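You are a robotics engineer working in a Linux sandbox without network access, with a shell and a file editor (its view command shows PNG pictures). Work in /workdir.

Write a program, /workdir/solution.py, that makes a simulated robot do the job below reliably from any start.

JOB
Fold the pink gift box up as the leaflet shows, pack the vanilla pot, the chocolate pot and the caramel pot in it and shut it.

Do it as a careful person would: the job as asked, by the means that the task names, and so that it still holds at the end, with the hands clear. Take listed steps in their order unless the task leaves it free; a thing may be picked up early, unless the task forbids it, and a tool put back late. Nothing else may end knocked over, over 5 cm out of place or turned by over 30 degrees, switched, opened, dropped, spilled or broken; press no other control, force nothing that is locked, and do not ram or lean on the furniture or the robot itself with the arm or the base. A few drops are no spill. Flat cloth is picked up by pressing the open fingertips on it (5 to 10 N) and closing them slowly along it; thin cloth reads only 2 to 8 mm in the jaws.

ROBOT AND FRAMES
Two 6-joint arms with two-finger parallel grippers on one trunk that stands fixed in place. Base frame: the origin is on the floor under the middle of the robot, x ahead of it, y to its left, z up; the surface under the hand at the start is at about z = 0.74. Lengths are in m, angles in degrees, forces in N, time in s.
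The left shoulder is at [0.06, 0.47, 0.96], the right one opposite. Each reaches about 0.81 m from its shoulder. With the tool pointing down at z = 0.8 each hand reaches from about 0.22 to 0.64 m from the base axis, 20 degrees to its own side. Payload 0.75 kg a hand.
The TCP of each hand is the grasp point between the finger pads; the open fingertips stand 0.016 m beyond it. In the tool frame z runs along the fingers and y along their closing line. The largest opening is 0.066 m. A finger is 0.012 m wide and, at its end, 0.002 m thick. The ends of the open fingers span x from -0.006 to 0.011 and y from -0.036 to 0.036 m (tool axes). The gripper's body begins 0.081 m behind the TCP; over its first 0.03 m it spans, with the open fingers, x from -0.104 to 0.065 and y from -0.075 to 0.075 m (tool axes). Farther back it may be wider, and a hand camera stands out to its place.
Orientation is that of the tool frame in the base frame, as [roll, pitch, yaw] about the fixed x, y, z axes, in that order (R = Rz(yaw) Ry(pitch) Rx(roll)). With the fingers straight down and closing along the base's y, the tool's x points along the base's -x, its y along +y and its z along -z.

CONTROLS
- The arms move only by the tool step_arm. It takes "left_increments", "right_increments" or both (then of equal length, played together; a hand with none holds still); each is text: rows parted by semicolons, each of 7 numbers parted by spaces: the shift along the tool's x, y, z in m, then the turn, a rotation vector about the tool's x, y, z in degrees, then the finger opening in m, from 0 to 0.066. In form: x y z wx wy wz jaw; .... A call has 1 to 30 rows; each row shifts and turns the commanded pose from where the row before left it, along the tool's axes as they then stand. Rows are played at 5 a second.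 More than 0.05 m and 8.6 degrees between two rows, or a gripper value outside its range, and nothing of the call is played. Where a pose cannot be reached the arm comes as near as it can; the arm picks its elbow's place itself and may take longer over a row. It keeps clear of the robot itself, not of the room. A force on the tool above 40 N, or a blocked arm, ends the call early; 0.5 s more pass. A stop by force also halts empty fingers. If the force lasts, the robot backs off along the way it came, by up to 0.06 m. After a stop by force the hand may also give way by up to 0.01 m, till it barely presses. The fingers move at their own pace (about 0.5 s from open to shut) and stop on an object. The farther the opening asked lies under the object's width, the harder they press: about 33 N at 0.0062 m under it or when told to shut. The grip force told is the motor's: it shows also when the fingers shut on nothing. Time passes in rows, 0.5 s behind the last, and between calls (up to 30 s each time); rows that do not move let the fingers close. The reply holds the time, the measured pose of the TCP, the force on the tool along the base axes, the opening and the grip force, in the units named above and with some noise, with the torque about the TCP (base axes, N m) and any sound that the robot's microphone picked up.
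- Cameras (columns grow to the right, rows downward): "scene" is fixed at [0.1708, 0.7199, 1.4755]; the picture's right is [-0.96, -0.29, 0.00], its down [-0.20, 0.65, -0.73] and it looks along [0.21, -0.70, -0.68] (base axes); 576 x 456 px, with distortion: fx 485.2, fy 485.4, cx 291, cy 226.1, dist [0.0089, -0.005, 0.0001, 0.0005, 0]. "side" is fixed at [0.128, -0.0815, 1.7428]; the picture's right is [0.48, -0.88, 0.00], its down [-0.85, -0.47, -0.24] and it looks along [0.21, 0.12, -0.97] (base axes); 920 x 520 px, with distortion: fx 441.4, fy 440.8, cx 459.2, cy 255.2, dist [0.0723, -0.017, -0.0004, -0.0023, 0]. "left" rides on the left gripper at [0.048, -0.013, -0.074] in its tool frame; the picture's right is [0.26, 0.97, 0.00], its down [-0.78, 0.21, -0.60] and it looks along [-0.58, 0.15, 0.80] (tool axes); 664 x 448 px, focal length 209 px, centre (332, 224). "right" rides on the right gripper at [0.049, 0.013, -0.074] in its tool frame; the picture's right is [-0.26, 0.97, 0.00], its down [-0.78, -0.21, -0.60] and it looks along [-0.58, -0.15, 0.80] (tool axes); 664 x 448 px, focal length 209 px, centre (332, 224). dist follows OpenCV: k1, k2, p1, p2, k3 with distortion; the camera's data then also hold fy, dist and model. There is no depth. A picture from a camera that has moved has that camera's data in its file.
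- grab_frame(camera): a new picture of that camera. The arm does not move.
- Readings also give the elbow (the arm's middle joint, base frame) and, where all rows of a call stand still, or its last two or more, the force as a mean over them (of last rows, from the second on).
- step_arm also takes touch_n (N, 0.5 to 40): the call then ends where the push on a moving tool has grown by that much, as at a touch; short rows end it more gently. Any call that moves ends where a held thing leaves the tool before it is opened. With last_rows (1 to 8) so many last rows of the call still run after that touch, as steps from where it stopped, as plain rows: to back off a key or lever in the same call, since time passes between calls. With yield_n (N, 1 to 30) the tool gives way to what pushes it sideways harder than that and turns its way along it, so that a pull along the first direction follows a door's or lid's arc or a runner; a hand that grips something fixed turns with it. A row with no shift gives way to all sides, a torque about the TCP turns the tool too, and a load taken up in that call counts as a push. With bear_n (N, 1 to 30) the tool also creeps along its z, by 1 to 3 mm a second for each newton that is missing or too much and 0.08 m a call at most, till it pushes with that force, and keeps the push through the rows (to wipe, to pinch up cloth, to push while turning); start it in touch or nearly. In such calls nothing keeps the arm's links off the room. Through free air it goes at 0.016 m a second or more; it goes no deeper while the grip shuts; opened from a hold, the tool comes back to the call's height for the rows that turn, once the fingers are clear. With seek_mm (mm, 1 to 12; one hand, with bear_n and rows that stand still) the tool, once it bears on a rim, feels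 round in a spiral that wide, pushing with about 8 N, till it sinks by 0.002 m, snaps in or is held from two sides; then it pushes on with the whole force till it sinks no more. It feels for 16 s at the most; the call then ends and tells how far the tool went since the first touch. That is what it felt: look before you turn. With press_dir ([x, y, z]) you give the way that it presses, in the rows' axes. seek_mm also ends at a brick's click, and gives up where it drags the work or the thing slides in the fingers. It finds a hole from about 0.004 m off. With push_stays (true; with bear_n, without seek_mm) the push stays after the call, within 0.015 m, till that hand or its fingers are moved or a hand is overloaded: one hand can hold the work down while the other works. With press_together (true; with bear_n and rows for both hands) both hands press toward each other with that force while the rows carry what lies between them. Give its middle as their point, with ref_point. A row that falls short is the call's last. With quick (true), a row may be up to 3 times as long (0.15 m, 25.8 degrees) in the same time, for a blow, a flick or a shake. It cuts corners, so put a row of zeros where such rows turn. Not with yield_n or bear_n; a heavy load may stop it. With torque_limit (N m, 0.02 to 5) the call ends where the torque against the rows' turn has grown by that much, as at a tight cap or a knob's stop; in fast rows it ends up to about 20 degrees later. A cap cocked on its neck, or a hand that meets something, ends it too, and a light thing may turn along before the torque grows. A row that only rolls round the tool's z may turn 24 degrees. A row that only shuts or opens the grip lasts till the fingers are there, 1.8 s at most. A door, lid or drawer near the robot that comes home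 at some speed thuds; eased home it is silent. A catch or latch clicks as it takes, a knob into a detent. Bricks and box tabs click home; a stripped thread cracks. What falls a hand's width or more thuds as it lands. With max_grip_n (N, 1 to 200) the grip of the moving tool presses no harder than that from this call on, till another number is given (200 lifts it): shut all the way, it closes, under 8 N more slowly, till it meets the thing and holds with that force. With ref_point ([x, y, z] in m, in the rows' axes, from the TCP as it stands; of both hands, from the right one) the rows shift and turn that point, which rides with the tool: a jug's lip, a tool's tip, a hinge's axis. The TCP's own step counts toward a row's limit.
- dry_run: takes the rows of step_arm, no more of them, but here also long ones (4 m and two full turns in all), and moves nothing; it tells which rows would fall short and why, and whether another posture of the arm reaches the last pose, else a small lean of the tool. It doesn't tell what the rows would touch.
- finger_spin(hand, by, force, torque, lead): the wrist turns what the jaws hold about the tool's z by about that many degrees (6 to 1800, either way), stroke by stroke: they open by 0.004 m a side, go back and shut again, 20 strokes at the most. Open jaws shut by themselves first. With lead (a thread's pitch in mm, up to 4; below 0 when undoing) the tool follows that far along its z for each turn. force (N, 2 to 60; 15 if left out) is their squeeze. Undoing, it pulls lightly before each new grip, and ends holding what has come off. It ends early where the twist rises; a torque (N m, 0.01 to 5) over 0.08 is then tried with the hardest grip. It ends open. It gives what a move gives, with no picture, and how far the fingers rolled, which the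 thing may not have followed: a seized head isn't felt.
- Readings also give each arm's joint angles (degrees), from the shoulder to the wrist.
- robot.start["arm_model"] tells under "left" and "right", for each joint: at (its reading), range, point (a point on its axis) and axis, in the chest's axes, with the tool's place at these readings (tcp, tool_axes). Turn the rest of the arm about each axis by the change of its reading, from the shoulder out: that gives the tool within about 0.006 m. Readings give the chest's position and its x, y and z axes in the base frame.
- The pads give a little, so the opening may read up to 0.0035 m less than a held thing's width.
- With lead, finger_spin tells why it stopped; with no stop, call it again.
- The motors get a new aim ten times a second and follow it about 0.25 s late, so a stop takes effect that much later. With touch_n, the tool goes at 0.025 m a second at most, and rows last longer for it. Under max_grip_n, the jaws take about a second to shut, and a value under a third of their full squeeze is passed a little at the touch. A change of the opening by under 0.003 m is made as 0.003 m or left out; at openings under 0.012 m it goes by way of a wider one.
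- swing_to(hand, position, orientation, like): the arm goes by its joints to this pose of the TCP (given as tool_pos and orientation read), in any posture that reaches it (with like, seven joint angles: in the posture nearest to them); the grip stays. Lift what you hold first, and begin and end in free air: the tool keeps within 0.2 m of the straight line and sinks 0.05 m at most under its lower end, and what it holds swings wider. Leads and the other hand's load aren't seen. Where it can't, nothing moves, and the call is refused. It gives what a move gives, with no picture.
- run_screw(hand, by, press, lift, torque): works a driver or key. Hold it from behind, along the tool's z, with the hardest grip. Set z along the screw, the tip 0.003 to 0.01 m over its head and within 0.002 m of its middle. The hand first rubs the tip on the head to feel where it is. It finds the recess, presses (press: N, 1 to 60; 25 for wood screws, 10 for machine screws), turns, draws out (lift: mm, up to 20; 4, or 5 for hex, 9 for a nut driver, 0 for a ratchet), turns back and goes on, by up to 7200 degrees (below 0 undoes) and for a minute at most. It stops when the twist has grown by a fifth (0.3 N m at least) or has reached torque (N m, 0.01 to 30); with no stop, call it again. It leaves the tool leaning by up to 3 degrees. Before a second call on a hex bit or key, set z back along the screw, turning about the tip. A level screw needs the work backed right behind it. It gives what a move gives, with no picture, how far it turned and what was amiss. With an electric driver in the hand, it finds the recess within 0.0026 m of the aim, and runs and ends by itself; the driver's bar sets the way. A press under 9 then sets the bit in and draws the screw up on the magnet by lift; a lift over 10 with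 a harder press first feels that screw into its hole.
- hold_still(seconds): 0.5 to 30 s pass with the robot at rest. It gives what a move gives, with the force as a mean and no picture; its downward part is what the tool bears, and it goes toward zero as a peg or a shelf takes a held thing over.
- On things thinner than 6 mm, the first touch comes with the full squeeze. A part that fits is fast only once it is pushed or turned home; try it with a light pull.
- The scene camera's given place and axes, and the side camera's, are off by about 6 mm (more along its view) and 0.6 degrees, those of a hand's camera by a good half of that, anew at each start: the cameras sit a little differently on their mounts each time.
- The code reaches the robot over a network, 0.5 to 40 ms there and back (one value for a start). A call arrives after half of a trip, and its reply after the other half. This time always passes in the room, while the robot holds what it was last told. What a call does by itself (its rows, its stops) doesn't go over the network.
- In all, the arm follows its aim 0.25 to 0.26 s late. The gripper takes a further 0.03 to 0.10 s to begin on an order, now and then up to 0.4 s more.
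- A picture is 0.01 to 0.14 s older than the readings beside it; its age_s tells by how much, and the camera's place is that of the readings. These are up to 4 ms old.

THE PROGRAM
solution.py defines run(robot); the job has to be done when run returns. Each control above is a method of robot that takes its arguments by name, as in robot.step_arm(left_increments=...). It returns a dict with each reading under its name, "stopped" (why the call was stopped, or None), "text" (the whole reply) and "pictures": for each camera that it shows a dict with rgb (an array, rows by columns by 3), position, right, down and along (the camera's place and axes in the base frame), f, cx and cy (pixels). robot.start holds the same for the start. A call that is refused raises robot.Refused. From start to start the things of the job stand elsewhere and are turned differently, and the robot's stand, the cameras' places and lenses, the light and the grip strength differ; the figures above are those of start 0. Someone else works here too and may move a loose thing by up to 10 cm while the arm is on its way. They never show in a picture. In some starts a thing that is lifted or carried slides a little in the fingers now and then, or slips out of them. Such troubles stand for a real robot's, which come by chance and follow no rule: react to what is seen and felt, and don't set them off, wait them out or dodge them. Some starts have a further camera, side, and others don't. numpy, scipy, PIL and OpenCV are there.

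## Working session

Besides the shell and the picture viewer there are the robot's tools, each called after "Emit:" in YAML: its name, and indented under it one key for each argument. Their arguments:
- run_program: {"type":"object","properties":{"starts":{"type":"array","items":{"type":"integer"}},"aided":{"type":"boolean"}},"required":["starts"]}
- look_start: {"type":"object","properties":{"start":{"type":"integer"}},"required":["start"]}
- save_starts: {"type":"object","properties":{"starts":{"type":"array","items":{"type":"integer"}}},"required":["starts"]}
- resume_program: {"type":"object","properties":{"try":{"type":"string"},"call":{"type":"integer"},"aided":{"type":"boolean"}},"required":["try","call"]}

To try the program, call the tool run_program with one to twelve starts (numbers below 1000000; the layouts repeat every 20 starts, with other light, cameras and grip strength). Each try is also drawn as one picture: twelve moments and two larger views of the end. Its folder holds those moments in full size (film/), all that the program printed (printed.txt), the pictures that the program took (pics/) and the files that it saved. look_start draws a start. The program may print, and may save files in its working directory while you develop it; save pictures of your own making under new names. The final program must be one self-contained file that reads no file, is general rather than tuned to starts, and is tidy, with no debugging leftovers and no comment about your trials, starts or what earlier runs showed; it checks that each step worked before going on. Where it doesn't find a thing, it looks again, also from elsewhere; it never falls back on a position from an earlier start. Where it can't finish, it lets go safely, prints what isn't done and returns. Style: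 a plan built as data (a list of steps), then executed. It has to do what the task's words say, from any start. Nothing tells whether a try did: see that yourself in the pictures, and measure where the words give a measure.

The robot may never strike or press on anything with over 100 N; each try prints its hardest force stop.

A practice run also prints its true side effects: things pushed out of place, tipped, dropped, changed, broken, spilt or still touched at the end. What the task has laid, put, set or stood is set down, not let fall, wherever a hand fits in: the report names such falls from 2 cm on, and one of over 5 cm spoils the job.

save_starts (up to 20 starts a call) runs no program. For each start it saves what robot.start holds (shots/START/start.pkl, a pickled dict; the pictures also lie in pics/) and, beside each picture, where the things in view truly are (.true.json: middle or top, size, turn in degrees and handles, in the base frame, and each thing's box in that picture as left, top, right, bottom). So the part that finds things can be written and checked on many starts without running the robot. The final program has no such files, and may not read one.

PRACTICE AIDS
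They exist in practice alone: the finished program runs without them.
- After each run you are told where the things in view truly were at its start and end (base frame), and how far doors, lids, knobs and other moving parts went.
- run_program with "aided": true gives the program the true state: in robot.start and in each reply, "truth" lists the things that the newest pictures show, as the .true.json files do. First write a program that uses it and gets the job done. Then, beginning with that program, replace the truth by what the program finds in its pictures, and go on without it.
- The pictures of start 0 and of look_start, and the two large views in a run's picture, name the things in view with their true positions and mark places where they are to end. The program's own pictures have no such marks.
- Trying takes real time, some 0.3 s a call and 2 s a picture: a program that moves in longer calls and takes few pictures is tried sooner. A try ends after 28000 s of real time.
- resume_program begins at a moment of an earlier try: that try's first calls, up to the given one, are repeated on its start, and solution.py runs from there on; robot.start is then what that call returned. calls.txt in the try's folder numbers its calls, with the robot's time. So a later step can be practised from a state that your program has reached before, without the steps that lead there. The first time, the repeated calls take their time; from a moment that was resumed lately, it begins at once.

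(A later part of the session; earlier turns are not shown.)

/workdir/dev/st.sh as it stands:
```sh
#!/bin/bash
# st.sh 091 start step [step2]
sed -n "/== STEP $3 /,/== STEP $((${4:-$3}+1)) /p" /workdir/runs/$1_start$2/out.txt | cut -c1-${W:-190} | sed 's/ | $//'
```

Emit:
run_program:
  starts: [6,0,1,2,3,4,5,7]
  aided: true

```text
start 6: the program ran to its end; ended at 648 s after 279 calls; force stops 0; side effects: none; picture: runs/091_start6/film.png
truly, at the start (base frame, m): pink gift box middle [0.35, 0.163, 0.741], turned -108.0 degrees; vanilla pot middle [0.341, -0.184, 0.771], turned -87.0 degrees; pink gift box inside top [0.354, 0.161, 0.742], turned -108.0 degrees; chocolate pot middle [0.428, -0.161, 0.771], turned -75.0 degrees; caramel pot middle [0.515, -0.138, 0.771], turned -63.0 degrees; pink gift box front wall middle [0.275, 0.187, 0.741], turned to 0.0 degrees (shut 90.0, open 0.0); pink gift box back wall middle [0.425, 0.138, 0.741], turned to -0.0 degrees (shut 90.0, open 0.0); pink gift box right outer wall middle [0.308, 0.035, 0.741], turned to -0.0 degrees (shut 90.0, open 0.0); pink gift box right front ear middle [0.237, 0.068, 0.741], turned to -0.0 degrees (shut 90.0, open 0.0); pink gift box right back ear middle [0.384, 0.019, 0.741], turned to 0.0 degrees (shut 90.0, open 0.0); pink gift box right wall top middle [0.299, 0.007, 0.741], turned to -0.0 degrees (shut 90.0, open 0.0); pot board middle [0.428, -0.161, 0.745], turned -75.0 degrees; pink gift box right inner wall middle [0.289, -0.022, 0.741], turned to -0.0 degrees (shut 90.0, open 0.0); pink gift box lid middle [0.499, 0.113, 0.741], turned to -0.0 degrees (shut 90.0, open 0.0); pink gift box left outer wall middle [0.392, 0.29, 0.741], turned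 to -0.0 degrees (shut 90.0, open 0.0); pink gift box right lid wing middle [0.463, 0.001, 0.741], turned to 0.0 degrees (shut 90.0, open 0.0)
truly, at the end (base frame, m): pink gift box middle [0.354, 0.194, 0.741], turned -93.0 degrees; vanilla pot middle [0.341, -0.184, 0.771], turned -87.0 degrees; pink gift box inside top [0.358, 0.194, 0.742], turned -93.0 degrees; chocolate pot middle [0.428, -0.161, 0.771], turned -75.0 degrees; caramel pot middle [0.515, -0.138, 0.771], turned -63.0 degrees; pink gift box left inner wall middle [0.363, 0.385, 0.753], turned to 24.6 degrees (shut 90.0, open 0.0); pink gift box left front ear middle [0.329, 0.3, 0.768], turned to 85.9 degrees (shut 90.0, open 0.0); pink gift box left wall top middle [0.361, 0.358, 0.741], turned to 0.4 degrees (shut 90.0, open 0.0); pink gift box left back ear middle [0.4, 0.305, 0.773], turned to 65.4 degrees (shut 90.0, open 0.0); pink gift box left outer wall middle [0.36, 0.328, 0.741], turned to 0.1 degrees (shut 90.0, open 0.0); pink gift box left lid wing middle [0.47, 0.306, 0.824], turned to 13.6 degrees (shut 90.0, open 0.0); pot board middle [0.428, -0.161, 0.745], turned -75.0 degrees; pink gift box front wall middle [0.302, 0.196, 0.769], turned to 88.0 degrees (shut 90.0, open 0.0); pink gift box right inner wall middle [0.345, 0.002, 0.752], turned to 22.5 degrees (shut 90.0, open 0.0); pink gift box back wall middle [0.414, 0.191, 0.767], turned to 70.5 degrees (shut 90.0, open 0.0); pink gift box lid middle [0.467, 0.189, 0.819], turned to -40.3 degrees (shut 90.0, open 0.0)
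truly, parts that move: pink gift box front wall turns from 90 (shut) to 0 (open) degrees: 0 at the start, 0 to 148.6 on the way, 88 at the end; pink gift box back wall turns from 90 (shut) to 0 (open) degrees: -0 at the start, -0.1 to 146.5 on the way, 70.5 at the end; pink gift box right outer wall turns from 90 (shut) to 0 (open) degrees: -0 at the start, -0.2 to 0.5 on the way, 0.2 at the end; pink gift box right front ear turns from 90 (shut) to 0 (open) degrees: -0 at the start, -26.2 to 150.2 on the way, 88.9 at the end; pink gift box right back ear turns from 90 (shut) to 0 (open) degrees: 0 at the start, -1.3 to 150.5 on the way, 88.9 at the end; pink gift box right wall top turns from 90 (shut) to 0 (open) degrees: -0 at the start, -0 to 8.1 on the way, 0.6 at the end; pink gift box right inner wall turns from 90 (shut) to 0 (open) degrees: -0 at the start, -0 to 47.4 on the way, 22.5 at the end; pink gift box lid turns from 90 (shut) to 0 (open) degrees: -0 at the start, -72.8 to 6.7 on the way, -40.3 at the end
  start the left wing: not folded far enough: left wing
  raise the right end wall: the left hand missed the card
  raise the right end wall: the left hand missed the card
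  raise the right end wall: the left hand missed the card

start 0: the program ran to its end; ended at 668 s after 288 calls; force stops 1, the hardest at 47 N; side effects: none; picture: runs/091_start0/film.png
truly, at the start (base frame, m): pink gift box middle [0.31, 0.139, 0.741], turned -91.0 degrees; vanilla pot middle [0.292, -0.182, 0.771], turned -89.0 degrees; pink gift box inside top [0.314, 0.139, 0.742], turned -91.0 degrees; chocolate pot middle [0.379, -0.161, 0.771], turned -77.0 degrees; caramel pot middle [0.467, -0.141, 0.771], turned -65.0 degrees; pink gift box back wall middle [0.389, 0.137, 0.741], turned to -0.0 degrees (shut 90.0, open 0.0); pink gift box front wall middle [0.231, 0.14, 0.741], turned to 0.0 degrees (shut 90.0, open 0.0); pink gift box left outer wall middle [0.312, 0.273, 0.741], turned to -0.0 degrees (shut 90.0, open 0.0); pink gift box left back ear middle [0.39, 0.263, 0.741], turned to 0.0 degrees (shut 90.0, open 0.0); pink gift box left front ear middle [0.235, 0.266, 0.741], turned to -0.0 degrees (shut 90.0, open 0.0); pink gift box right outer wall middle [0.307, 0.005, 0.741], turned to -0.0 degrees (shut 90.0, open 0.0); pink gift box lid middle [0.467, 0.136, 0.741], turned to -0.0 degrees (shut 90.0, open 0.0); pink gift box left wall top middle [0.313, 0.303, 0.741], turned to -0.0 degrees (shut 90.0, open 0.0); pink gift box right back ear middle [0.385, 0.012, 0.741], turned to 0.0 degrees (shut 90.0, open 0.0); pink gift box right front ear middle [0.23, 0.015, 0.741], turned to -0.0 degrees (shut 90.0, open 0.0); pink gift box right wall top middle [0.307, -0.026, 0.741], turned to -0.0 degrees (shut 90.0, open 0.0)
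truly, at the end (base frame, m): pink gift box middle [0.349, 0.207, 0.741], turned -96.0 degrees; vanilla pot middle [0.292, -0.182, 0.771], turned -89.0 degrees; pink gift box inside top [0.353, 0.206, 0.742], turned -96.0 degrees; chocolate pot middle [0.379, -0.161, 0.771], turned -77.0 degrees; caramel pot middle [0.467, -0.141, 0.771], turned -65.0 degrees; pink gift box left front ear middle [0.331, 0.314, 0.768], turned to 86.2 degrees (shut 90.0, open 0.0); pink gift box left inner wall middle [0.369, 0.397, 0.753], turned to 24.0 degrees (shut 90.0, open 0.0); pink gift box left wall top middle [0.366, 0.37, 0.741], turned to 0.4 degrees (shut 90.0, open 0.0); pink gift box left back ear middle [0.398, 0.315, 0.771], turned to 65.4 degrees (shut 90.0, open 0.0); pink gift box left outer wall middle [0.363, 0.34, 0.741], turned to 0.3 degrees (shut 90.0, open 0.0); pink gift box left lid wing middle [0.463, 0.313, 0.829], turned to 13.2 degrees (shut 90.0, open 0.0); pot board middle [0.379, -0.161, 0.745], turned -77.0 degrees; pink gift box front wall middle [0.297, 0.212, 0.769], turned to 88.0 degrees (shut 90.0, open 0.0); pink gift box right inner wall middle [0.329, 0.016, 0.752], turned to 22.3 degrees (shut 90.0, open 0.0); pink gift box lid middle [0.453, 0.196, 0.824], turned to -41.9 degrees (shut 90.0, open 0.0); pink gift box back wall middle [0.406, 0.201, 0.768], turned to 77.2 degrees (shut 90.0, open 0.0)
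truly, parts that move: pink gift box back wall turns from 90 (shut) to 0 (open) degrees: -0 at the start, -0.1 to 147.4 on the way, 77.2 at the end; pink gift box front wall turns from 90 (shut) to 0 (open) degrees: 0 at the start, 0 to 149.2 on the way, 88 at the end; pink gift box left outer wall turns from 90 (shut) to 0 (open) degrees: -0 at the start, -0.7 to 2.1 on the way, 0.3 at the end; pink gift box left back ear turns from 90 (shut) to 0 (open) degrees: 0 at the start, -14.4 to 147.9 on the way, 65.4 at the end; pink gift box left front ear turns from 90 (shut) to 0 (open) degrees: -0 at the start, -27.7 to 145.8 on the way, 86.2 at the end; pink gift box right outer wall turns from 90 (shut) to 0 (open) degrees: -0 at the start, -0.2 to 0.3 on the way, 0.2 at the end; pink gift box lid turns from 90 (shut) to 0 (open) degrees: -0 at the start, -74.4 to 6.6 on the way, -41.9 at the end; pink gift box left wall top turns from 90 (shut) to 0 (open) degrees: -0 at the start, -0 to 8.9 on the way, 0.4 at the end
  start the left wing: not folded far enough: left wing
  fold in the left back ear: the right hand cannot reach there
  raise the right end wall: stopped in row 5 (left hand): the force on the tool passed its limit at 47 N (the readings are from after the stop); the commanded pose is now the measured one
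  raise the right end wall: the left hand missed the card
  raise the right end wall: the left hand missed the card

start 1: the program ran to its end; ended at 668 s after 284 calls; force stops 0; side effects: none; picture: runs/091_start1/film.png
truly, at the start (base frame, m): pink gift box middle [0.33, 0.145, 0.741], turned -103.0 degrees; vanilla pot middle [0.313, -0.228, 0.771], turned -73.0 degrees; pink gift box inside top [0.333, 0.144, 0.742], turned -103.0 degrees; chocolate pot middle [0.392, -0.185, 0.771], turned -61.0 degrees; caramel pot middle [0.471, -0.142, 0.771], turned -49.0 degrees; pink gift box back wall middle [0.407, 0.127, 0.741], turned to -0.0 degrees (shut 90.0, open 0.0); pink gift box front wall middle [0.253, 0.162, 0.741], turned to 0.0 degrees (shut 90.0, open 0.0); pink gift box right outer wall middle [0.3, 0.014, 0.741], turned to -0.0 degrees (shut 90.0, open 0.0); pink gift box right back ear middle [0.377, 0.005, 0.741], turned to 0.0 degrees (shut 90.0, open 0.0); pink gift box right front ear middle [0.226, 0.039, 0.741], turned to -0.0 degrees (shut 90.0, open 0.0); pink gift box left outer wall middle [0.359, 0.276, 0.741], turned to -0.0 degrees (shut 90.0, open 0.0); pink gift box right wall top middle [0.293, -0.015, 0.741], turned to -0.0 degrees (shut 90.0, open 0.0); pink gift box lid middle [0.483, 0.11, 0.741], turned to -0.0 degrees (shut 90.0, open 0.0); pink gift box left back ear middle [0.433, 0.25, 0.741], turned to 0.0 degrees (shut 90.0, open 0.0); pink gift box left front ear middle [0.282, 0.284, 0.741], turned to -0.0 degrees (shut 90.0, open 0.0); pot board middle [0.392, -0.185, 0.745], turned -61.0 degrees
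truly, at the end (base frame, m): pink gift box middle [0.351, 0.195, 0.741], turned -91.0 degrees; vanilla pot middle [0.313, -0.228, 0.771], turned -73.0 degrees; pink gift box inside top [0.355, 0.195, 0.742], turned -91.0 degrees; chocolate pot middle [0.392, -0.185, 0.771], turned -61.0 degrees; caramel pot middle [0.471, -0.142, 0.771], turned -49.0 degrees; pink gift box left inner wall middle [0.353, 0.386, 0.752], turned to 23.8 degrees (shut 90.0, open 0.0); pink gift box left front ear middle [0.322, 0.3, 0.768], turned to 86.4 degrees (shut 90.0, open 0.0); pink gift box left wall top middle [0.353, 0.359, 0.741], turned to 0.3 degrees (shut 90.0, open 0.0); pink gift box left back ear middle [0.393, 0.308, 0.772], turned to 63.3 degrees (shut 90.0, open 0.0); pink gift box left lid wing middle [0.463, 0.311, 0.824], turned to 13.3 degrees (shut 90.0, open 0.0); pink gift box left outer wall middle [0.352, 0.329, 0.741], turned to 0.1 degrees (shut 90.0, open 0.0); pot board middle [0.392, -0.185, 0.745], turned -61.0 degrees; pink gift box right inner wall middle [0.349, 0.003, 0.752], turned to 21.9 degrees (shut 90.0, open 0.0); pink gift box front wall middle [0.299, 0.195, 0.769], turned to 88.4 degrees (shut 90.0, open 0.0); pink gift box lid middle [0.463, 0.194, 0.819], turned to -40.6 degrees (shut 90.0, open 0.0); pink gift box back wall middle [0.411, 0.194, 0.768], turned to 71.1 degrees (shut 90.0, open 0.0)
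truly, parts that move: pink gift box back wall turns from 90 (shut) to 0 (open) degrees: -0 at the start, -0.1 to 147 on the way, 71.1 at the end; pink gift box front wall turns from 90 (shut) to 0 (open) degrees: 0 at the start, 0 to 149.1 on the way, 88.4 at the end; pink gift box right outer wall turns from 90 (shut) to 0 (open) degrees: -0 at the start, -0.2 to 0.3 on the way, 0.3 at the end; pink gift box right back ear turns from 90 (shut) to 0 (open) degrees: 0 at the start, -1.3 to 149 on the way, 88 at the end; pink gift box right front ear turns from 90 (shut) to 0 (open) degrees: -0 at the start, -27.6 to 149.6 on the way, 88.6 at the end; pink gift box left outer wall turns from 90 (shut) to 0 (open) degrees: -0 at the start, -0.2 to 1.7 on the way, 0.1 at the end; pink gift box right wall top turns from 90 (shut) to 0 (open) degrees: -0 at the start, -0 to 8.7 on the way, 0.5 at the end; pink gift box lid turns from 90 (shut) to 0 (open) degrees: -0 at the start, -73.1 to 6.6 on the way, -40.6 at the end
  start the left wing: not folded far enough: left wing
  fold in the left back ear: the right hand cannot reach there
  raise the right end wall: the left hand missed the card
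  raise the right end wall: the left hand missed the card
  raise the right end wall: the left hand missed the card

start 2: the program ran to its end; ended at 397 s after 155 calls; force stops 0; side effects: none; picture: runs/091_start2/film.png
truly, at the start (base frame, m): pink gift box middle [0.315, 0.155, 0.741], turned -105.0 degrees; vanilla pot middle [0.318, -0.211, 0.771], turned -72.0 degrees; pink gift box inside top [0.318, 0.153, 0.742], turned -105.0 degrees; chocolate pot middle [0.396, -0.167, 0.771], turned -60.0 degrees; caramel pot middle [0.474, -0.122, 0.771], turned -48.0 degrees; pot board middle [0.396, -0.167, 0.745], turned -60.0 degrees; pink gift box right inner wall middle [0.264, -0.033, 0.741], turned to -0.0 degrees (shut 90.0, open 0.0); pink gift box right wall top middle [0.272, -0.004, 0.741], turned to -0.0 degrees (shut 90.0, open 0.0); pink gift box right back ear middle [0.356, 0.013, 0.741], turned to 0.0 degrees (shut 90.0, open 0.0); pink gift box right outer wall middle [0.279, 0.025, 0.741], turned to -0.0 degrees (shut 90.0, open 0.0); pink gift box right lid wing middle [0.436, -0.001, 0.741], turned to 0.0 degrees (shut 90.0, open 0.0); pink gift box back wall middle [0.391, 0.134, 0.741], turned to -0.0 degrees (shut 90.0, open 0.0); pink gift box front wall middle [0.239, 0.175, 0.741], turned to 0.0 degrees (shut 90.0, open 0.0); pink gift box left outer wall middle [0.35, 0.284, 0.741], turned to -0.0 degrees (shut 90.0, open 0.0); pink gift box right front ear middle [0.207, 0.054, 0.741], turned to -0.0 degrees (shut 90.0, open 0.0); pink gift box lid middle [0.466, 0.113, 0.741], turned to -0.0 degrees (shut 90.0, open 0.0)
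truly, at the end (base frame, m): pink gift box middle [0.362, 0.226, 0.741], turned -82.0 degrees; vanilla pot middle [0.318, -0.211, 0.771], turned -72.0 degrees; pink gift box inside top [0.366, 0.226, 0.742], turned -82.0 degrees; chocolate pot middle [0.396, -0.167, 0.771], turned -60.0 degrees; caramel pot middle [0.474, -0.122, 0.771], turned -48.0 degrees; pink gift box left lid wing middle [0.44, 0.355, 0.833], turned to 12.7 degrees (shut 90.0, open 0.0); pink gift box left front ear middle [0.289, 0.342, 0.767], turned to -12.4 degrees (shut 90.0, open 0.0); pink gift box left inner wall middle [0.336, 0.415, 0.753], turned to 25.5 degrees (shut 90.0, open 0.0); pink gift box left back ear middle [0.4, 0.358, 0.767], turned to -1.7 degrees (shut 90.0, open 0.0); pink gift box left wall top middle [0.34, 0.388, 0.741], turned to 0.0 degrees (shut 90.0, open 0.0); pink gift box left outer wall middle [0.344, 0.358, 0.741], turned to -0.0 degrees (shut 90.0, open 0.0); pot board middle [0.396, -0.167, 0.745], turned -60.0 degrees; pink gift box front wall middle [0.311, 0.218, 0.769], turned to 87.7 degrees (shut 90.0, open 0.0); pink gift box lid middle [0.459, 0.239, 0.829], turned to -40.0 degrees (shut 90.0, open 0.0); pink gift box back wall middle [0.417, 0.233, 0.769], turned to 81.2 degrees (shut 90.0, open 0.0); pink gift box tuck flap middle [0.514, 0.246, 0.879], turned to 0.2 degrees (shut 90.0, open 0.0)
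truly, parts that move: pink gift box right inner wall turns from 90 (shut) to 0 (open) degrees: -0 at the start, -0 to 50.8 on the way, 25.1 at the end; pink gift box right wall top turns from 90 (shut) to 0 (open) degrees: -0 at the start, -0.4 to 8.2 on the way, -0.4 at the end; pink gift box right back ear turns from 90 (shut) to 0 (open) degrees: 0 at the start, -1.9 to 0.2 on the way, -1.9 at the end; pink gift box right outer wall turns from 90 (shut) to 0 (open) degrees: -0 at the start, -0.2 to 0.3 on the way, 0.3 at the end; pink gift box right lid wing turns from 90 (shut) to 0 (open) degrees: 0 at the start, 0 to 0.2 on the way, 0.2 at the end; pink gift box back wall turns from 90 (shut) to 0 (open) degrees: -0 at the start, -0.1 to 147.6 on the way, 81.2 at the end; pink gift box front wall turns from 90 (shut) to 0 (open) degrees: 0 at the start, 0 to 149.2 on the way, 87.7 at the end; pink gift box left outer wall turns from 90 (shut) to 0 (open) degrees: -0 at the start, -0.2 to 1.9 on the way, -0 at the end
  start the right end: not folded far enough: right inner
  fold in the left back ear: the right hand cannot reach there
  fold in the left back ear: the right hand cannot reach there
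  fold in the left back ear: the right hand cannot reach there

start 3: the program ran to its end; ended at 630 s after 270 calls; force stops 0; side effects: none; picture: runs/091_start3/film.png
truly, at the start (base frame, m): pink gift box middle [0.342, 0.165, 0.741], turned -115.0 degrees; vanilla pot middle [0.323, -0.186, 0.771], turned -88.0 degrees; pink gift box inside top [0.345, 0.163, 0.742], turned -115.0 degrees; chocolate pot middle [0.41, -0.164, 0.771], turned -76.0 degrees; caramel pot middle [0.498, -0.142, 0.771], turned -64.0 degrees; pot board middle [0.41, -0.164, 0.745], turned -76.0 degrees; pink gift box back wall middle [0.413, 0.131, 0.741], turned to -0.0 degrees (shut 90.0, open 0.0); pink gift box right outer wall middle [0.285, 0.043, 0.741], turned to -0.0 degrees (shut 90.0, open 0.0); pink gift box front wall middle [0.27, 0.198, 0.741], turned to 0.0 degrees (shut 90.0, open 0.0); pink gift box right back ear middle [0.359, 0.018, 0.741], turned to 0.0 degrees (shut 90.0, open 0.0); pink gift box right front ear middle [0.219, 0.083, 0.741], turned to -0.0 degrees (shut 90.0, open 0.0); pink gift box right wall top middle [0.273, 0.015, 0.741], turned to -0.0 degrees (shut 90.0, open 0.0); pink gift box right lid wing middle [0.435, -0.009, 0.741], turned to 0.0 degrees (shut 90.0, open 0.0); pink gift box right inner wall middle [0.26, -0.011, 0.741], turned to -0.0 degrees (shut 90.0, open 0.0); pink gift box lid middle [0.484, 0.099, 0.741], turned to -0.0 degrees (shut 90.0, open 0.0); pink gift box left outer wall middle [0.398, 0.286, 0.741], turned to -0.0 degrees (shut 90.0, open 0.0)
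truly, at the end (base frame, m): pink gift box middle [0.346, 0.193, 0.741], turned -90.0 degrees; vanilla pot middle [0.323, -0.186, 0.771], turned -88.0 degrees; pink gift box inside top [0.35, 0.193, 0.742], turned -90.0 degrees; chocolate pot middle [0.41, -0.164, 0.771], turned -76.0 degrees; caramel pot middle [0.498, -0.142, 0.771], turned -64.0 degrees; pink gift box left inner wall middle [0.347, 0.384, 0.753], turned to 25.9 degrees (shut 90.0, open 0.0); pink gift box left front ear middle [0.316, 0.298, 0.768], turned to 86.0 degrees (shut 90.0, open 0.0); pink gift box left wall top middle [0.347, 0.357, 0.741], turned to 0.5 degrees (shut 90.0, open 0.0); pink gift box left back ear middle [0.388, 0.305, 0.773], turned to 66.4 degrees (shut 90.0, open 0.0); pink gift box left outer wall middle [0.347, 0.327, 0.741], turned to 0.1 degrees (shut 90.0, open 0.0); pink gift box left lid wing middle [0.459, 0.31, 0.823], turned to 12.4 degrees (shut 90.0, open 0.0); pot board middle [0.41, -0.164, 0.745], turned -76.0 degrees; pink gift box front wall middle [0.294, 0.193, 0.769], turned to 87.7 degrees (shut 90.0, open 0.0); pink gift box right inner wall middle [0.345, 0.002, 0.753], turned to 25.1 degrees (shut 90.0, open 0.0); pink gift box lid middle [0.459, 0.192, 0.819], turned to -38.1 degrees (shut 90.0, open 0.0); pink gift box back wall middle [0.407, 0.193, 0.767], turned to 69.1 degrees (shut 90.0, open 0.0)
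truly, parts that move: pink gift box back wall turns from 90 (shut) to 0 (open) degrees: -0 at the start, -0 to 145 on the way, 69.1 at the end; pink gift box right outer wall turns from 90 (shut) to 0 (open) degrees: -0 at the start, -0.2 to 0.2 on the way, 0.2 at the end; pink gift box front wall turns from 90 (shut) to 0 (open) degrees: 0 at the start, 0 to 147.9 on the way, 87.7 at the end; pink gift box right back ear turns from 90 (shut) to 0 (open) degrees: 0 at the start, -1.3 to 148.3 on the way, 87.5 at the end; pink gift box right front ear turns from 90 (shut) to 0 (open) degrees: -0 at the start, -24.2 to 147.3 on the way, 87.1 at the end; pink gift box right wall top turns from 90 (shut) to 0 (open) degrees: -0 at the start, -0 to 8.5 on the way, 0.5 at the end; pink gift box right lid wing turns from 90 (shut) to 0 (open) degrees: 0 at the start, 0 to 0.2 on the way, 0.1 at the end; pink gift box right inner wall turns from 90 (shut) to 0 (open) degrees: -0 at the start, -0 to 51.2 on the way, 25.1 at the end
  raise the right end wall: the left hand missed the card
  raise the right end wall: the left hand missed the card
  raise the right end wall: the left hand missed the card

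start 4: the program ran to its end; ended at 1122 s after 501 calls; force stops 3, the hardest at 47 N; side effects: none; picture: runs/091_start4/film.png
truly, at the start (base frame, m): pink gift box middle [0.351, 0.177, 0.741], turned -87.0 degrees; vanilla pot middle [0.343, -0.139, 0.771], turned -116.0 degrees; pink gift box inside top [0.355, 0.177, 0.742], turned -87.0 degrees; chocolate pot middle [0.43, -0.16, 0.771], turned -104.0 degrees; caramel pot middle [0.517, -0.182, 0.771], turned -92.0 degrees; pink gift box front wall middle [0.272, 0.172, 0.741], turned to 0.0 degrees (shut 90.0, open 0.0); pink gift box right outer wall middle [0.358, 0.043, 0.741], turned to -0.0 degrees (shut 90.0, open 0.0); pink gift box right front ear middle [0.281, 0.047, 0.741], turned to -0.0 degrees (shut 90.0, open 0.0); pink gift box back wall middle [0.43, 0.181, 0.741], turned to -0.0 degrees (shut 90.0, open 0.0); pink gift box right wall top middle [0.36, 0.013, 0.741], turned to -0.0 degrees (shut 90.0, open 0.0); pink gift box right back ear middle [0.435, 0.056, 0.741], turned to 0.0 degrees (shut 90.0, open 0.0); pink gift box right inner wall middle [0.362, -0.017, 0.741], turned to -0.0 degrees (shut 90.0, open 0.0); pink gift box left front ear middle [0.266, 0.298, 0.741], turned to -0.0 degrees (shut 90.0, open 0.0); pink gift box left outer wall middle [0.343, 0.311, 0.741], turned to -0.0 degrees (shut 90.0, open 0.0); pink gift box lid middle [0.507, 0.186, 0.741], turned to -0.0 degrees (shut 90.0, open 0.0); pink gift box left back ear middle [0.421, 0.307, 0.741], turned to 0.0 degrees (shut 90.0, open 0.0)
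truly, at the end (base frame, m): pink gift box middle [0.382, 0.13, 0.741], turned -102.0 degrees; vanilla pot middle [0.343, -0.139, 0.771], turned -116.0 degrees; pink gift box inside top [0.386, 0.129, 0.742], turned -102.0 degrees; chocolate pot middle [0.43, -0.16, 0.771], turned -104.0 degrees; caramel pot middle [0.517, -0.182, 0.771], turned -92.0 degrees; pink gift box left inner wall middle [0.423, 0.318, 0.752], turned to 23.2 degrees (shut 90.0, open 0.0); pink gift box right wall top middle [0.353, -0.007, 0.788], turned to 46.3 degrees (shut 90.0, open 0.0); pink gift box left front ear middle [0.376, 0.24, 0.768], turned to 84.5 degrees (shut 90.0, open 0.0); pink gift box left wall top middle [0.417, 0.291, 0.741], turned to 0.4 degrees (shut 90.0, open 0.0); pot board middle [0.43, -0.16, 0.745], turned -104.0 degrees; pink gift box right inner wall middle [0.358, 0.02, 0.796], turned to 68.2 degrees (shut 90.0, open 0.0); pink gift box right lid wing middle [0.453, -0.006, 0.83], turned to 0.1 degrees (shut 90.0, open 0.0); pink gift box left outer wall middle [0.41, 0.261, 0.741], turned to -0.0 degrees (shut 90.0, open 0.0); pink gift box right outer wall middle [0.356, 0.01, 0.763], turned to 51.9 degrees (shut 90.0, open 0.0); pink gift box left back ear middle [0.437, 0.225, 0.77], turned to 87.1 degrees (shut 90.0, open 0.0); pink gift box right front ear middle [0.332, 0.035, 0.768], turned to 89.0 degrees (shut 90.0, open 0.0)
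truly, parts that move: pink gift box front wall turns from 90 (shut) to 0 (open) degrees: 0 at the start, 0 to 149.5 on the way, 88.8 at the end; pink gift box right outer wall turns from 90 (shut) to 0 (open) degrees: -0 at the start, -0.2 to 90.5 on the way, 51.9 at the end; pink gift box right front ear turns from 90 (shut) to 0 (open) degrees: -0 at the start, -27.7 to 152.6 on the way, 89 at the end; pink gift box back wall turns from 90 (shut) to 0 (open) degrees: -0 at the start, -0 to 146.9 on the way, 81.1 at the end; pink gift box right wall top turns from 90 (shut) to 0 (open) degrees: -0 at the start, -1.2 to 79.8 on the way, 46.3 at the end; pink gift box right back ear turns from 90 (shut) to 0 (open) degrees: 0 at the start, -1.9 to 150.3 on the way, 89.6 at the end; pink gift box right inner wall turns from 90 (shut) to 0 (open) degrees: -0 at the start, -0 to 139.7 on the way, 68.2 at the end; pink gift box left front ear turns from 90 (shut) to 0 (open) degrees: -0 at the start, -27.7 to 166.7 on the way, 84.5 at the end
  start the front wall: not folded far enough: front
  start the front wall: not folded far enough: front
  stand the front wall upright: the left hand missed the card
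  raise the right end wall: stopped in row 5 (left hand): the force on the tool passed its limit at 47 N (the readings are from after the stop); the commanded pose is now the measured one
  lock the right end wall: the tab has not clicked
  lock the right end wall: stopped in row 20 (right hand): the force on the tool passed its limit at 43 N (the readings are from after the stop); the commanded pose is now the measured one
  lock the right end wall: stopped in row 20 (right hand): the force on the tool passed its limit at 42 N (the readings are from after the stop); the commanded pose is now the measured one

start 5: the program ran to its end; ended at 400 s after 167 calls; force stops 0; side effects: none; picture: runs/091_start5/film.png
truly, at the start (base frame, m): pink gift box middle [0.341, 0.149, 0.741], turned -95.0 degrees; vanilla pot middle [0.316, -0.184, 0.771], turned -101.0 degrees; pink gift box inside top [0.345, 0.149, 0.742], turned -95.0 degrees; chocolate pot middle [0.406, -0.182, 0.771], turned -89.0 degrees; caramel pot middle [0.496, -0.18, 0.771], turned -77.0 degrees; pink gift box right outer wall middle [0.328, 0.016, 0.741], turned to -0.0 degrees (shut 90.0, open 0.0); pink gift box back wall middle [0.42, 0.142, 0.741], turned to -0.0 degrees (shut 90.0, open 0.0); pink gift box front wall middle [0.263, 0.157, 0.741], turned to 0.0 degrees (shut 90.0, open 0.0); pink gift box right back ear middle [0.406, 0.017, 0.741], turned to 0.0 degrees (shut 90.0, open 0.0); pink gift box right front ear middle [0.252, 0.032, 0.741], turned to -0.0 degrees (shut 90.0, open 0.0); pink gift box right wall top middle [0.325, -0.014, 0.741], turned to -0.0 degrees (shut 90.0, open 0.0); pink gift box right inner wall middle [0.323, -0.044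, 0.741], turned to -0.0 degrees (shut 90.0, open 0.0); pink gift box lid middle [0.497, 0.134, 0.741], turned to -0.0 degrees (shut 90.0, open 0.0); pink gift box right lid wing middle [0.487, 0.017, 0.741], turned to 0.0 degrees (shut 90.0, open 0.0); pink gift box left outer wall middle [0.354, 0.283, 0.741], turned to -0.0 degrees (shut 90.0, open 0.0); pink gift box left back ear middle [0.43, 0.267, 0.741], turned to 0.0 degrees (shut 90.0, open 0.0)
truly, at the end (base frame, m): pink gift box middle [0.295, 0.198, 0.741], turned -64.0 degrees; vanilla pot middle [0.316, -0.184, 0.771], turned -101.0 degrees; pink gift box inside top [0.299, 0.199, 0.742], turned -64.0 degrees; chocolate pot middle [0.406, -0.182, 0.771], turned -89.0 degrees; caramel pot middle [0.496, -0.18, 0.771], turned -77.0 degrees; pink gift box left lid wing middle [0.326, 0.345, 0.836], turned to 12.3 degrees (shut 90.0, open 0.0); pink gift box left back ear middle [0.289, 0.335, 0.767], turned to -1.4 degrees (shut 90.0, open 0.0); pink gift box tuck flap middle [0.427, 0.263, 0.886], turned to 0.7 degrees (shut 90.0, open 0.0); pink gift box lid middle [0.381, 0.24, 0.832], turned to -33.7 degrees (shut 90.0, open 0.0); pink gift box left inner wall middle [0.21, 0.369, 0.752], turned to 23.5 degrees (shut 90.0, open 0.0); pink gift box left wall top middle [0.222, 0.345, 0.741], turned to 0.6 degrees (shut 90.0, open 0.0); pink gift box left outer wall middle [0.235, 0.318, 0.741], turned to 0.0 degrees (shut 90.0, open 0.0); pot board middle [0.406, -0.182, 0.745], turned -89.0 degrees; pink gift box left front ear middle [0.189, 0.285, 0.767], turned to -8.6 degrees (shut 90.0, open 0.0); pink gift box back wall middle [0.345, 0.223, 0.769], turned to 79.7 degrees (shut 90.0, open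 0.0); pink gift box right inner wall middle [0.38, 0.026, 0.752], turned to 22.9 degrees (shut 90.0, open 0.0)
truly, parts that move: pink gift box right outer wall turns from 90 (shut) to 0 (open) degrees: -0 at the start, -0.2 to 0.3 on the way, 0.2 at the end; pink gift box back wall turns from 90 (shut) to 0 (open) degrees: -0 at the start, -0 to 144.6 on the way, 79.7 at the end; pink gift box front wall turns from 90 (shut) to 0 (open) degrees: 0 at the start, 0 to 148.9 on the way, 87.5 at the end; pink gift box right back ear turns from 90 (shut) to 0 (open) degrees: 0 at the start, -1.3 to 0.2 on the way, -1.3 at the end; pink gift box right front ear turns from 90 (shut) to 0 (open) degrees: -0 at the start, -27.1 to -0 on the way, -12 at the end; pink gift box right wall top turns from 90 (shut) to 0 (open) degrees: -0 at the start, -0 to 9.2 on the way, 0.9 at the end; pink gift box right inner wall turns from 90 (shut) to 0 (open) degrees: -0 at the start, -0 to 48.7 on the way, 22.9 at the end; pink gift box lid turns from 90 (shut) to 0 (open) degrees: -0 at the start, -68.7 to 6.8 on the way, -33.7 at the end
  fold in the left back ear: the right hand cannot reach there
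  fold in the left back ear: the right hand cannot reach there
  fold in the left back ear: the right hand cannot reach there

start 7: the program ran to its end; ended at 445 s after 183 calls; force stops 0; side effects: none; picture: runs/091_start7/film.png
truly, at the start (base frame, m): pink gift box middle [0.346, 0.188, 0.741], turned -103.0 degrees; vanilla pot middle [0.355, -0.174, 0.771], turned -106.0 degrees; pink gift box inside top [0.35, 0.187, 0.742], turned -103.0 degrees; chocolate pot middle [0.445, -0.18, 0.771], turned -94.0 degrees; caramel pot middle [0.535, -0.186, 0.771], turned -82.0 degrees; pink gift box back wall middle [0.423, 0.17, 0.741], turned to -0.0 degrees (shut 90.0, open 0.0); pink gift box right back ear middle [0.394, 0.048, 0.741], turned to 0.0 degrees (shut 90.0, open 0.0); pink gift box lid middle [0.499, 0.153, 0.741], turned to -0.0 degrees (shut 90.0, open 0.0); pink gift box front wall middle [0.269, 0.205, 0.741], turned to 0.0 degrees (shut 90.0, open 0.0); pink gift box right outer wall middle [0.317, 0.057, 0.741], turned to -0.0 degrees (shut 90.0, open 0.0); pink gift box left back ear middle [0.449, 0.293, 0.741], turned to 0.0 degrees (shut 90.0, open 0.0); pink gift box right wall top middle [0.31, 0.027, 0.741], turned to -0.0 degrees (shut 90.0, open 0.0); pink gift box right lid wing middle [0.474, 0.037, 0.741], turned to 0.0 degrees (shut 90.0, open 0.0); pink gift box right front ear middle [0.243, 0.082, 0.741], turned to -0.0 degrees (shut 90.0, open 0.0); pink gift box left outer wall middle [0.376, 0.318, 0.741], turned to -0.0 degrees (shut 90.0, open 0.0); pink gift box right inner wall middle [0.303, -0.002, 0.741], turned to -0.0 degrees (shut 90.0, open 0.0)
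truly, at the end (base frame, m): pink gift box middle [0.361, 0.231, 0.741], turned -84.0 degrees; vanilla pot middle [0.355, -0.174, 0.771], turned -106.0 degrees; pink gift box inside top [0.365, 0.231, 0.742], turned -84.0 degrees; chocolate pot middle [0.445, -0.18, 0.771], turned -94.0 degrees; caramel pot middle [0.535, -0.186, 0.771], turned -82.0 degrees; pink gift box left front ear middle [0.293, 0.35, 0.767], turned to -7.4 degrees (shut 90.0, open 0.0); pink gift box left lid wing middle [0.444, 0.357, 0.834], turned to 13.6 degrees (shut 90.0, open 0.0); pink gift box left inner wall middle [0.342, 0.422, 0.752], turned to 22.3 degrees (shut 90.0, open 0.0); pink gift box left wall top middle [0.345, 0.395, 0.741], turned to 0.5 degrees (shut 90.0, open 0.0); pink gift box left back ear middle [0.404, 0.361, 0.767], turned to -1.4 degrees (shut 90.0, open 0.0); pink gift box left outer wall middle [0.348, 0.364, 0.741], turned to -0.0 degrees (shut 90.0, open 0.0); pink gift box front wall middle [0.308, 0.226, 0.769], turned to 86.0 degrees (shut 90.0, open 0.0); pink gift box lid middle [0.458, 0.24, 0.83], turned to -38.5 degrees (shut 90.0, open 0.0); pink gift box back wall middle [0.416, 0.236, 0.769], turned to 80.4 degrees (shut 90.0, open 0.0); pot board middle [0.445, -0.18, 0.745], turned -94.0 degrees; pink gift box tuck flap middle [0.513, 0.246, 0.88], turned to 0.2 degrees (shut 90.0, open 0.0)
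truly, parts that move: pink gift box back wall turns from 90 (shut) to 0 (open) degrees: -0 at the start, -0.1 to 146.3 on the way, 80.4 at the end; pink gift box right back ear turns from 90 (shut) to 0 (open) degrees: 0 at the start, 0 to 0.1 on the way, -0 at the end; pink gift box lid turns from 90 (shut) to 0 (open) degrees: -0 at the start, -70.2 to 6.9 on the way, -38.5 at the end; pink gift box front wall turns from 90 (shut) to 0 (open) degrees: 0 at the start, 0 to 146.3 on the way, 86 at the end; pink gift box right outer wall turns from 90 (shut) to 0 (open) degrees: -0 at the start, -0.2 to 0.1 on the way, 0.1 at the end; pink gift box left back ear turns from 90 (shut) to 0 (open) degrees: 0 at the start, -12.1 to 0.4 on the way, -1.4 at the end; pink gift box right wall top turns from 90 (shut) to 0 (open) degrees: -0 at the start, -0.4 to 8.2 on the way, -0.4 at the end; pink gift box right lid wing turns from 90 (shut) to 0 (open) degrees: 0 at the start, 0 to 0.2 on the way, 0.1 at the end
  start the front wall: not folded far enough: front
  start the left wing: not folded far enough: left wing
  start the right end: not folded far enough: right inner
  fold in the left back ear: the right hand cannot reach there
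  fold in the left back ear: the right hand cannot reach there
  fold in the left back ear: the right hand cannot reach there
```

```bash
cd /workdir; for s in 6 0 1 2 3 4 5 7; do grep "== " runs/091_start$s/out.txt | awk '{printf "%s ",$NF}' | cut -d' ' -f1,4,10,11,15,16,17; done; for s in 2 5 7 3; do dev/st.sh 091 $s 9 | tail -11 | cut -c1-150; done; dev/st.sh 091 2 10 | head -8
```

```text
06:40 07:25 14:30 18:26 24:46 26:02 wall
06:15 07:05 14:36 18:45 26:32 27:34 wall
06:15 07:04 14:41 18:40 26:33 27:37 wall
06:44 07:29 14:33 18:35
06:15 07:27 14:23 18:05 24:43 25:56 wall
06:41 07:23 15:45 19:36 28:09 29:45 31:36
06:41 07:26 13:57 16:31
06:13 06:59 16:04 20:00
127 crease_back:168 l -84,105,54 e0.3,0.8,1.0 j0.7/33 | lw=7
128 crease_back:169 l -84,25,63 e0.1,-8.9,-4.1 j0.7/32 F-2,1,5 | B=138
129 look crease_back:170 r 15/126 err 2,1,0.4 B 132(138) L -55!!(2) lw 19!!(5)
130 crease_back:173 r 103,-22,65 e-0.2,0.4,1.6 j15.8/0 | lbe=-2 L=-74 rbe=-2
132 crease_back:173 r 340,-25,181 e0.4,0.7,0.7 j65.9/0
133 crease_back:174 l -84,4,48 e1.1,2.3,6.5 j0.7/33 | box 351,185,744 -93 t2 B=147 lbe=-10 lo=2 L=-61
135 crease_back:176 l -84,64,72 e0.5,0.8,2.3 j0.7/33 | box 356,185,742 -92 t1 B=94 lbe=-2 L=-44
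136 crease_back:177 l -160,105,124 e-1.0,-0.4,-1.1 j16.9/0 | box 362,226,741 -82 t0 B=84 lo=-0 lw=13 L=-40
137 crease_back:180 l -161,104,123 e-0.2,-0.0,-0.2 j65.5/0 | B=81
140 look crease_back:180 l 203/238 s 183/235 r 78/82 err 2,-1,-0.4 B 81(81) L -40(-40)
== STEP 10 fold in the left back ear @ 140 18:35
114 crease_back:168 l -84,104,55 e0.4,-0.8,1.5 j0.9/32 | B=47 lw=6 L=-1
115 crease_back:169 l -84,25,63 e-1.6,-6.4,-3.0 j0.9/33 F-3,2,5 | B=132
116 look crease_back:170 r 23/116 err 4,-3,-0.4 B 124!!(132) L -52!!(-1) lw 18!!(5)
117 crease_back:173 r 101,-20,65 e0.3,-0.3,-1.3 j16.1/0 | L=-69
119 crease_back:173 r 323,-30,180 e0.4,-0.1,0.2 j66.0/0 | box 343,173,741 -92 t0 B=134
120 crease_back:174 l -84,4,48 e0.8,2.8,5.8 j0.9/32 | box 346,172,744 -91 t2 B=144 lbe=-6 lo=2 L=-58
122 crease_back:176 l -84,64,72 e-0.0,-0.5,0.4 j0.9/32 | box 345,174,742 -91 t1 B=90 lbe=-1 L=-39
123 crease_back:177 l -161,104,122 e-0.9,-0.4,-0.0 j16.9/0 | box 353,225,741 -81 t0 B=82 lo=-0 lw=12 L=-37
124 crease_back:180 l -162,103,122 e-0.2,0.1,0.5 j66.0/0 | B=79
127 look crease_back:180 l 131/200 s 105/139 r 91/99 err 3,-3,-0.8 B 79(79) L -35(-37)
== STEP 10 fold in the left back ear @ 127 16:31
156 crease_back:168 l -84,105,54 e-0.9,1.5,-1.4 j0.8/33 | lw=6 L=4
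157 crease_back:169 l -84,25,63 e-0.7,-5.3,-2.4 j0.8/33 F-2,1,6
158 look crease_back:170 r 22/124 err 7,1,-0.2 B 122!!(41) L -56!!(4) lw 25!!(5)
159 crease_back:173 r 106,-19,66 e-1.0,1.3,3.2 j16.0/0 | box 348,189,741 -94 t0 L=-70
160 crease_back:173 r 343,-26,180 e-2.3,1.0,4.8 j66.1/0 | B=135
161 crease_back:174 l -84,4,48 e0.8,4.2,5.6 j0.8/33 | box 351,188,744 -93 t1 B=146 lbe=-8 L=-60
163 crease_back:176 l -84,64,72 e-0.9,0.5,1.3 j0.8/33 | box 352,190,742 -93 t0 B=93 lbe=-1 L=-42
164 crease_back:177 l -162,105,123 e-3.6,0.2,0.5 j16.7/0 | box 361,231,741 -85 t0 B=83 lw=14 L=-38
165 crease_back:180 l -165,105,124 e-0.3,-0.3,-1.0 j65.7/0 | B=80
168 look crease_back:180 l 144/198 s 112/145 r 103/112 err 6,1,-0.4 B 79(80) L -35(-38)
== STEP 10 fold in the left back ear @ 168 20:00
130 crease_back:168 l -84,103,55 e-0.3,-0.4,1.1 j1.0/22 | lw=6
131 crease_back:169 l -84,25,63 e-1.3,-9.0,-4.3 j1.0/22 F0,6,2 | B=136
132 look crease_back:170 r 22/111 err 5,1,0.4 B 123!!(136) L -38!!(1) lw 20!!(5)
133 crease_back:173 r 100,-23,65 e-0.6,-1.3,-0.5 j16.1/0 | box 347,175,741 -92 t0 L=-70 rt=1
135 crease_back:173 r 329,-34,180 e-0.5,-0.8,-0.6 j66.1/0
136 crease_back:174 l -84,4,48 e1.0,0.4,5.8 j1.0/22 | B=145 lbe=-7 L=-59
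138 crease_back:176 l -84,64,72 e-0.5,-1.2,0.8 j1.0/22 | box 348,177,741 -92 t0 B=89 lbe=-1 L=-38
139 crease_back:177 l -161,103,123 e-1.8,-1.9,-1.5 j17.1/0 | box 351,212,741 -84 t0 B=80 lw=12
140 crease_back:180 l -163,101,121 e-0.2,-0.2,-0.4 j66.1/0
143 look crease_back:180 l 180/227 s 275/328 r 109/116 err 2,1,0.4 B 80(80) L -38(-38)
== STEP 10 fold in the left back ear @ 143 18:05
== STEP 10 fold in the left back ear @ 140 18:35
141 drag_blank:39 l -142,-0,102 e1.6,0.9,0.9 j65.5/0
>>   fold in the left back ear: the right hand cannot reach there
142 let_go:45 l -170,-31,161 e0.1,0.7,0.4 j65.5/0
145 look carry_out:61 l 250/257 r 84/86 s 202/203 err 0,-1,-0.2 lbe -2(-2)
146 drag_blank:39 l -142,-0,101 e-1.1,1.2,-0.5 j65.5/0
>>   fold in the left back ear: the right hand cannot reach there
147 let_go:45 l -170,-29,161 e1.3,-0.1,-0.3 j65.5/0
```

```bash
cd /workdir; W=160 dev/st.sh 091 3 10 15 | grep -v "let_go" | head -92
```

```text
== STEP 10 fold in the left back ear @ 143 18:05
144 drag_blank:39 l -142,-0,102 e-1.1,-0.2,-0.2 j66.1/0
145 drag_blank:39 r 142,-0,101 e-1.1,1.6,0.5 j66.1/0
146 drag_blank:42 l -142,-0,102 e-1.0,-2.3,-1.2 j66.1/0 r 142,-0,102 e-0.8,0.1,1.7 j66.1/0
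148 look drag_blank:44 l 178/193 r 214/242 err 2,2,0.5
149 drag_blank:42 l -142,-0,32 e0.8,-0.2,-0.0 j39.9/0 r 142,-0,31 e0.3,1.9,1.1 j39.9/0
151 look drag_blank:44 l 84/90 r 76/97 err 2,2,0.4
152 drag_blank:51 l -142,-0,14 e-0.2,-0.0,0.5 j0.0/18 r 142,-0,13 e1.6,-1.4,-4.0 j0.0/17
153 drag_blank:52 l -142,-0,2 e-1.4,-0.1,-0.7 j0.0/18 F1,2,8 r 142,-0,2 e-0.0,0.8,-0.7 j0.0/17 F5,-5,10
154 drag_blank:53 l -106,5,1 e-1.6,0.4,-0.4 j0.0/17 F-0,1,13 r 178,-26,1 e0.4,1.8,0.1 j0.0/17 F-3,4,1 | box 346,176,741 -89 t0
155 drag_blank:54 l -142,-0,17 e-1.3,2.3,1.1 j0.0/17 r 142,-0,17 e0.9,-0.4,-0.6 j0.0/17
156 drag_blank:42 l -142,-0,101 e-0.2,0.4,-0.9 j66.1/0 r 142,-0,101 e-1.3,1.0,0.5 j66.1/0
158 look drag_blank:44 l 177/193 r 207/241 err 2,2,-0.4
159 drag_blank:42 l -142,-0,31 e-0.5,-0.6,0.7 j39.9/0 r 142,-0,31 e0.6,0.0,2.5 j39.9/0
161 look drag_blank:44 l 79/91 r 86/108 err 2,2,-0.4
163 fold_ear:202 r 75,-8,101 e1.0,-0.1,0.3 j0.0/18
164 fold_ear:202 r 75,-8,15 e-2.3,0.5,1.2 j0.0/18 | B=75
165 fold_ear:202 r 75,-8,1 e1.1,0.2,0.4 j0.0/17 F3,-1,21
166 fold_ear:203 l -189,61,78 e0.5,-0.2,-0.4 j66.1/0
167 look fold_ear:203 l 121/127 err 2,2,-0.3
168 fold_ear:205 l -170,67,55 e0.6,-0.2,-0.0 j0.0/18
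169 fold_ear:207 l -144,73,25 e-1.0,-0.7,0.5 j0.0/17
170 fold_ear:207 l -144,73,25 e-0.3,0.5,-1.3 j0.0/18
171 fold_ear:209 l -126,28,35 e-0.8,1.8,1.3 j0.0/17 | lbe=56
172 fold_ear:209 l -101,20,36 e0.4,-0.3,0.8 j0.0/17 | lbe=103
173 fold_ear:209 l -73,35,31 e-0.8,-0.4,-0.9 j0.0/17 | B=69 lbe=144
175 fold_ear:211 l -118,21,36 e2.3,1.8,2.7 j0.0/17 | lbe=87
176 fold_ear:212 l -157,3,92 e1.2,1.3,-1.9 j16.1/0
177 fold_ear:212 l -155,5,90 e0.2,-0.3,0.8 j66.1/0
179 look fold_ear:212 l 134/144 s 211/238 err 2,2,-0.5 B 70(69) lbe 85(87)
== STEP 11 fold in the left front ear @ 179 21:03
180 fold_ear:203 l -168,-73,93 e0.2,-0.6,-0.3 j66.1/0
181 look fold_ear:203 l 85/88 err 2,2,-0.1
182 fold_ear:205 l -157,-74,66 e1.1,-0.2,-0.6 j0.0/15
183 fold_ear:207 l -142,-74,28 e-1.0,-1.3,0.3 j0.0/16
184 fold_ear:207 l -142,-74,28 e-0.5,-0.4,-0.5 j0.0/15
185 fold_ear:209 l -126,-22,30 e-0.0,-0.3,0.1 j0.0/16 | F=92 lfe=61
186 fold_ear:209 l -101,-14,29 e0.0,0.7,-0.5 j0.0/15 | F=85 lfe=104
187 fold_ear:209 l -73,-30,27 e0.8,3.0,-0.4 j0.0/16 | F=81 lfe=145
189 fold_ear:211 l -118,-15,29 e-0.0,-1.8,-0.0 j0.0/16 | lfe=86
190 fold_ear:212 l -144,-13,94 e-1.4,0.4,1.0 j16.1/0
191 fold_ear:212 l -145,-12,95 e0.0,0.6,1.6 j66.1/0
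193 look fold_ear:212 l 119/124 s 211/239 err 2,2,-0.5 F 79(80) lfe 86(86)
== STEP 12 fold in the right back ear @ 193 22:09
194 fold_ear:201 r 102,-19,65 e0.4,-0.9,-1.1 j16.1/0 | box 346,172,741 -89 t0
195 fold_ear:201 r 328,-41,180 e0.8,-0.7,-2.0 j66.1/0
196 fold_ear:202 l -55,-0,101 e1.1,-0.7,1.4 j0.0/15
197 fold_ear:202 l -55,-0,15 e0.1,-1.8,0.4 j0.0/16
198 fold_ear:202 l -55,-0,1 e-1.8,0.9,-0.3 j0.0/15 F-1,-2,22
199 fold_ear:203 r 185,75,79 e1.1,0.5,1.1 j66.1/0
200 look fold_ear:203 r 218/239 err 3,2,-0.3
201 fold_ear:205 r 168,76,55 e0.6,-0.9,0.1 j0.0/17
202 fold_ear:207 r 144,76,22 e-0.1,-0.7,-0.3 j0.0/17
203 fold_ear:209 r 126,32,37 e1.4,1.4,1.9 j0.0/17 | B=80 rbe=54
204 fold_ear:209 r 101,25,39 e-1.3,-0.1,-0.1 j0.0/17 | B=76 rbe=106 rfe=-10
205 fold_ear:209 r 73,39,32 e0.3,-1.5,0.7 j0.0/18 | B=68 rbe=147
207 fold_ear:211 r 118,25,39 e0.3,0.7,-1.7 j0.0/18 | rbe=88
208 fold_ear:212 r 144,9,100 e0.9,0.3,-0.8 j16.1/0
209 fold_ear:212 r 145,10,100 e1.6,-2.0,-0.8 j66.1/0
211 look fold_ear:212 r 169/181 s 170/175 err 2,1,-0.1 B 67(68) rbe 88(88)
== STEP 13 fold in the right front ear @ 211 23:38
212 fold_ear:203 r 168,-77,90 e-0.5,-0.6,-2.0 j66.1/0
213 look fold_ear:203 r 148/180 err 2,-1,-0.3
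214 fold_ear:205 r 156,-77,63 e-2.4,3.1,-0.1 j0.0/16
215 fold_ear:207 r 141,-77,26 e-2.6,0.1,-0.3 j0.0/16
216 fold_ear:207 r 141,-77,26 e-0.6,1.3,0.5 j0.0/15
217 fold_ear:209 r 126,-26,33 e2.1,1.3,0.9 j0.0/15 | F=90 rfe=52
218 fold_ear:209 r 101,-18,33 e1.6,0.3,0.5 j0.0/16 | F=86 rfe=97
219 fold_ear:209 r 73,-33,29 e0.6,1.1,0.6 j0.0/16 | F=80 rfe=147
221 fold_ear:211 r 118,-18,34 e-0.5,-2.6,-0.2 j0.0/15 | F=77 rfe=87
222 fold_ear:212 r 144,-18,98 e-2.3,1.2,0.8 j16.1/0
223 fold_ear:212 r 141,-17,99 e0.4,-0.2,0.1 j66.1/0
225 look fold_ear:212 r 167/187 s 180/185 err 2,0,-0.1 F 77(77) rfe 87(87)
== STEP 14 stand the front wall upright @ 225 24:43
226 stand_wall:224 r 322,-43,180 e-0.2,0.8,1.4 j66.1/0
227 stand_wall:225 l -72,-2,70 e-1.8,0.8,-1.6 j16.1/0 | box 342,172,741 -89 t0
229 stand_wall:225 l -104,-26,112 e0.0,1.0,-0.7 j65.5/0
230 look stand_wall:225 l 158/162 err 3,0,0.0
231 stand_wall:228 l -103,-26,37 e0.1,-0.1,1.5 j30.1/0
232 stand_wall:228 l -103,-26,37 e-0.4,-1.2,-1.7 j30.1/0
233 stand_wall:229 l -103,-26,37 e0.3,-0.0,0.2 j1.0/22 | box 343,170,741 -89 t0 lfe=90
234 stand_wall:230 l -104,-16,28 e-0.3,-2.1,1.3 j1.0/22 F-5,-9,15 | F=92
236 stand_wall:238 l -103,-18,31 e1.0,1.0,-0.0 j1.0/22 | box 344,168,741 -89 t0 F=89
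237 stand_wall:239 l -102,-17,101 e0.1,1.1,-0.4 j17.1/0 | lfe=86
238 stand_wall:239 l -102,-16,100 e0.0,-0.0,0.4 j66.1/0
240 look stand_wall:239 l 123/133 s 277/302 err 2,2,-0.1 F 88(88) lfe 91(86)
== STEP 15 raise the right end wall @ 240 25:56
241 stand_wall:225 l -103,22,115 e-0.1,1.4,1.4 j66.1/0
242 look stand_wall:225 l 151/160 err 3,1,-0.1 lfe 90(86)
243 stand_wall:228 l -104,22,15 e1.6,-0.0,-0.3 j30.1/0 | lbe=44
244 stand_wall:228 l -103,22,15 e-1.2,1.2,-0.9 j30.1/0 | box 344,170,741 -90 t0 lbe=42
245 stand_wall:229 l -104,22,15 e-0.1,-0.9,-0.6 j0.0/17 | lbe=62
```

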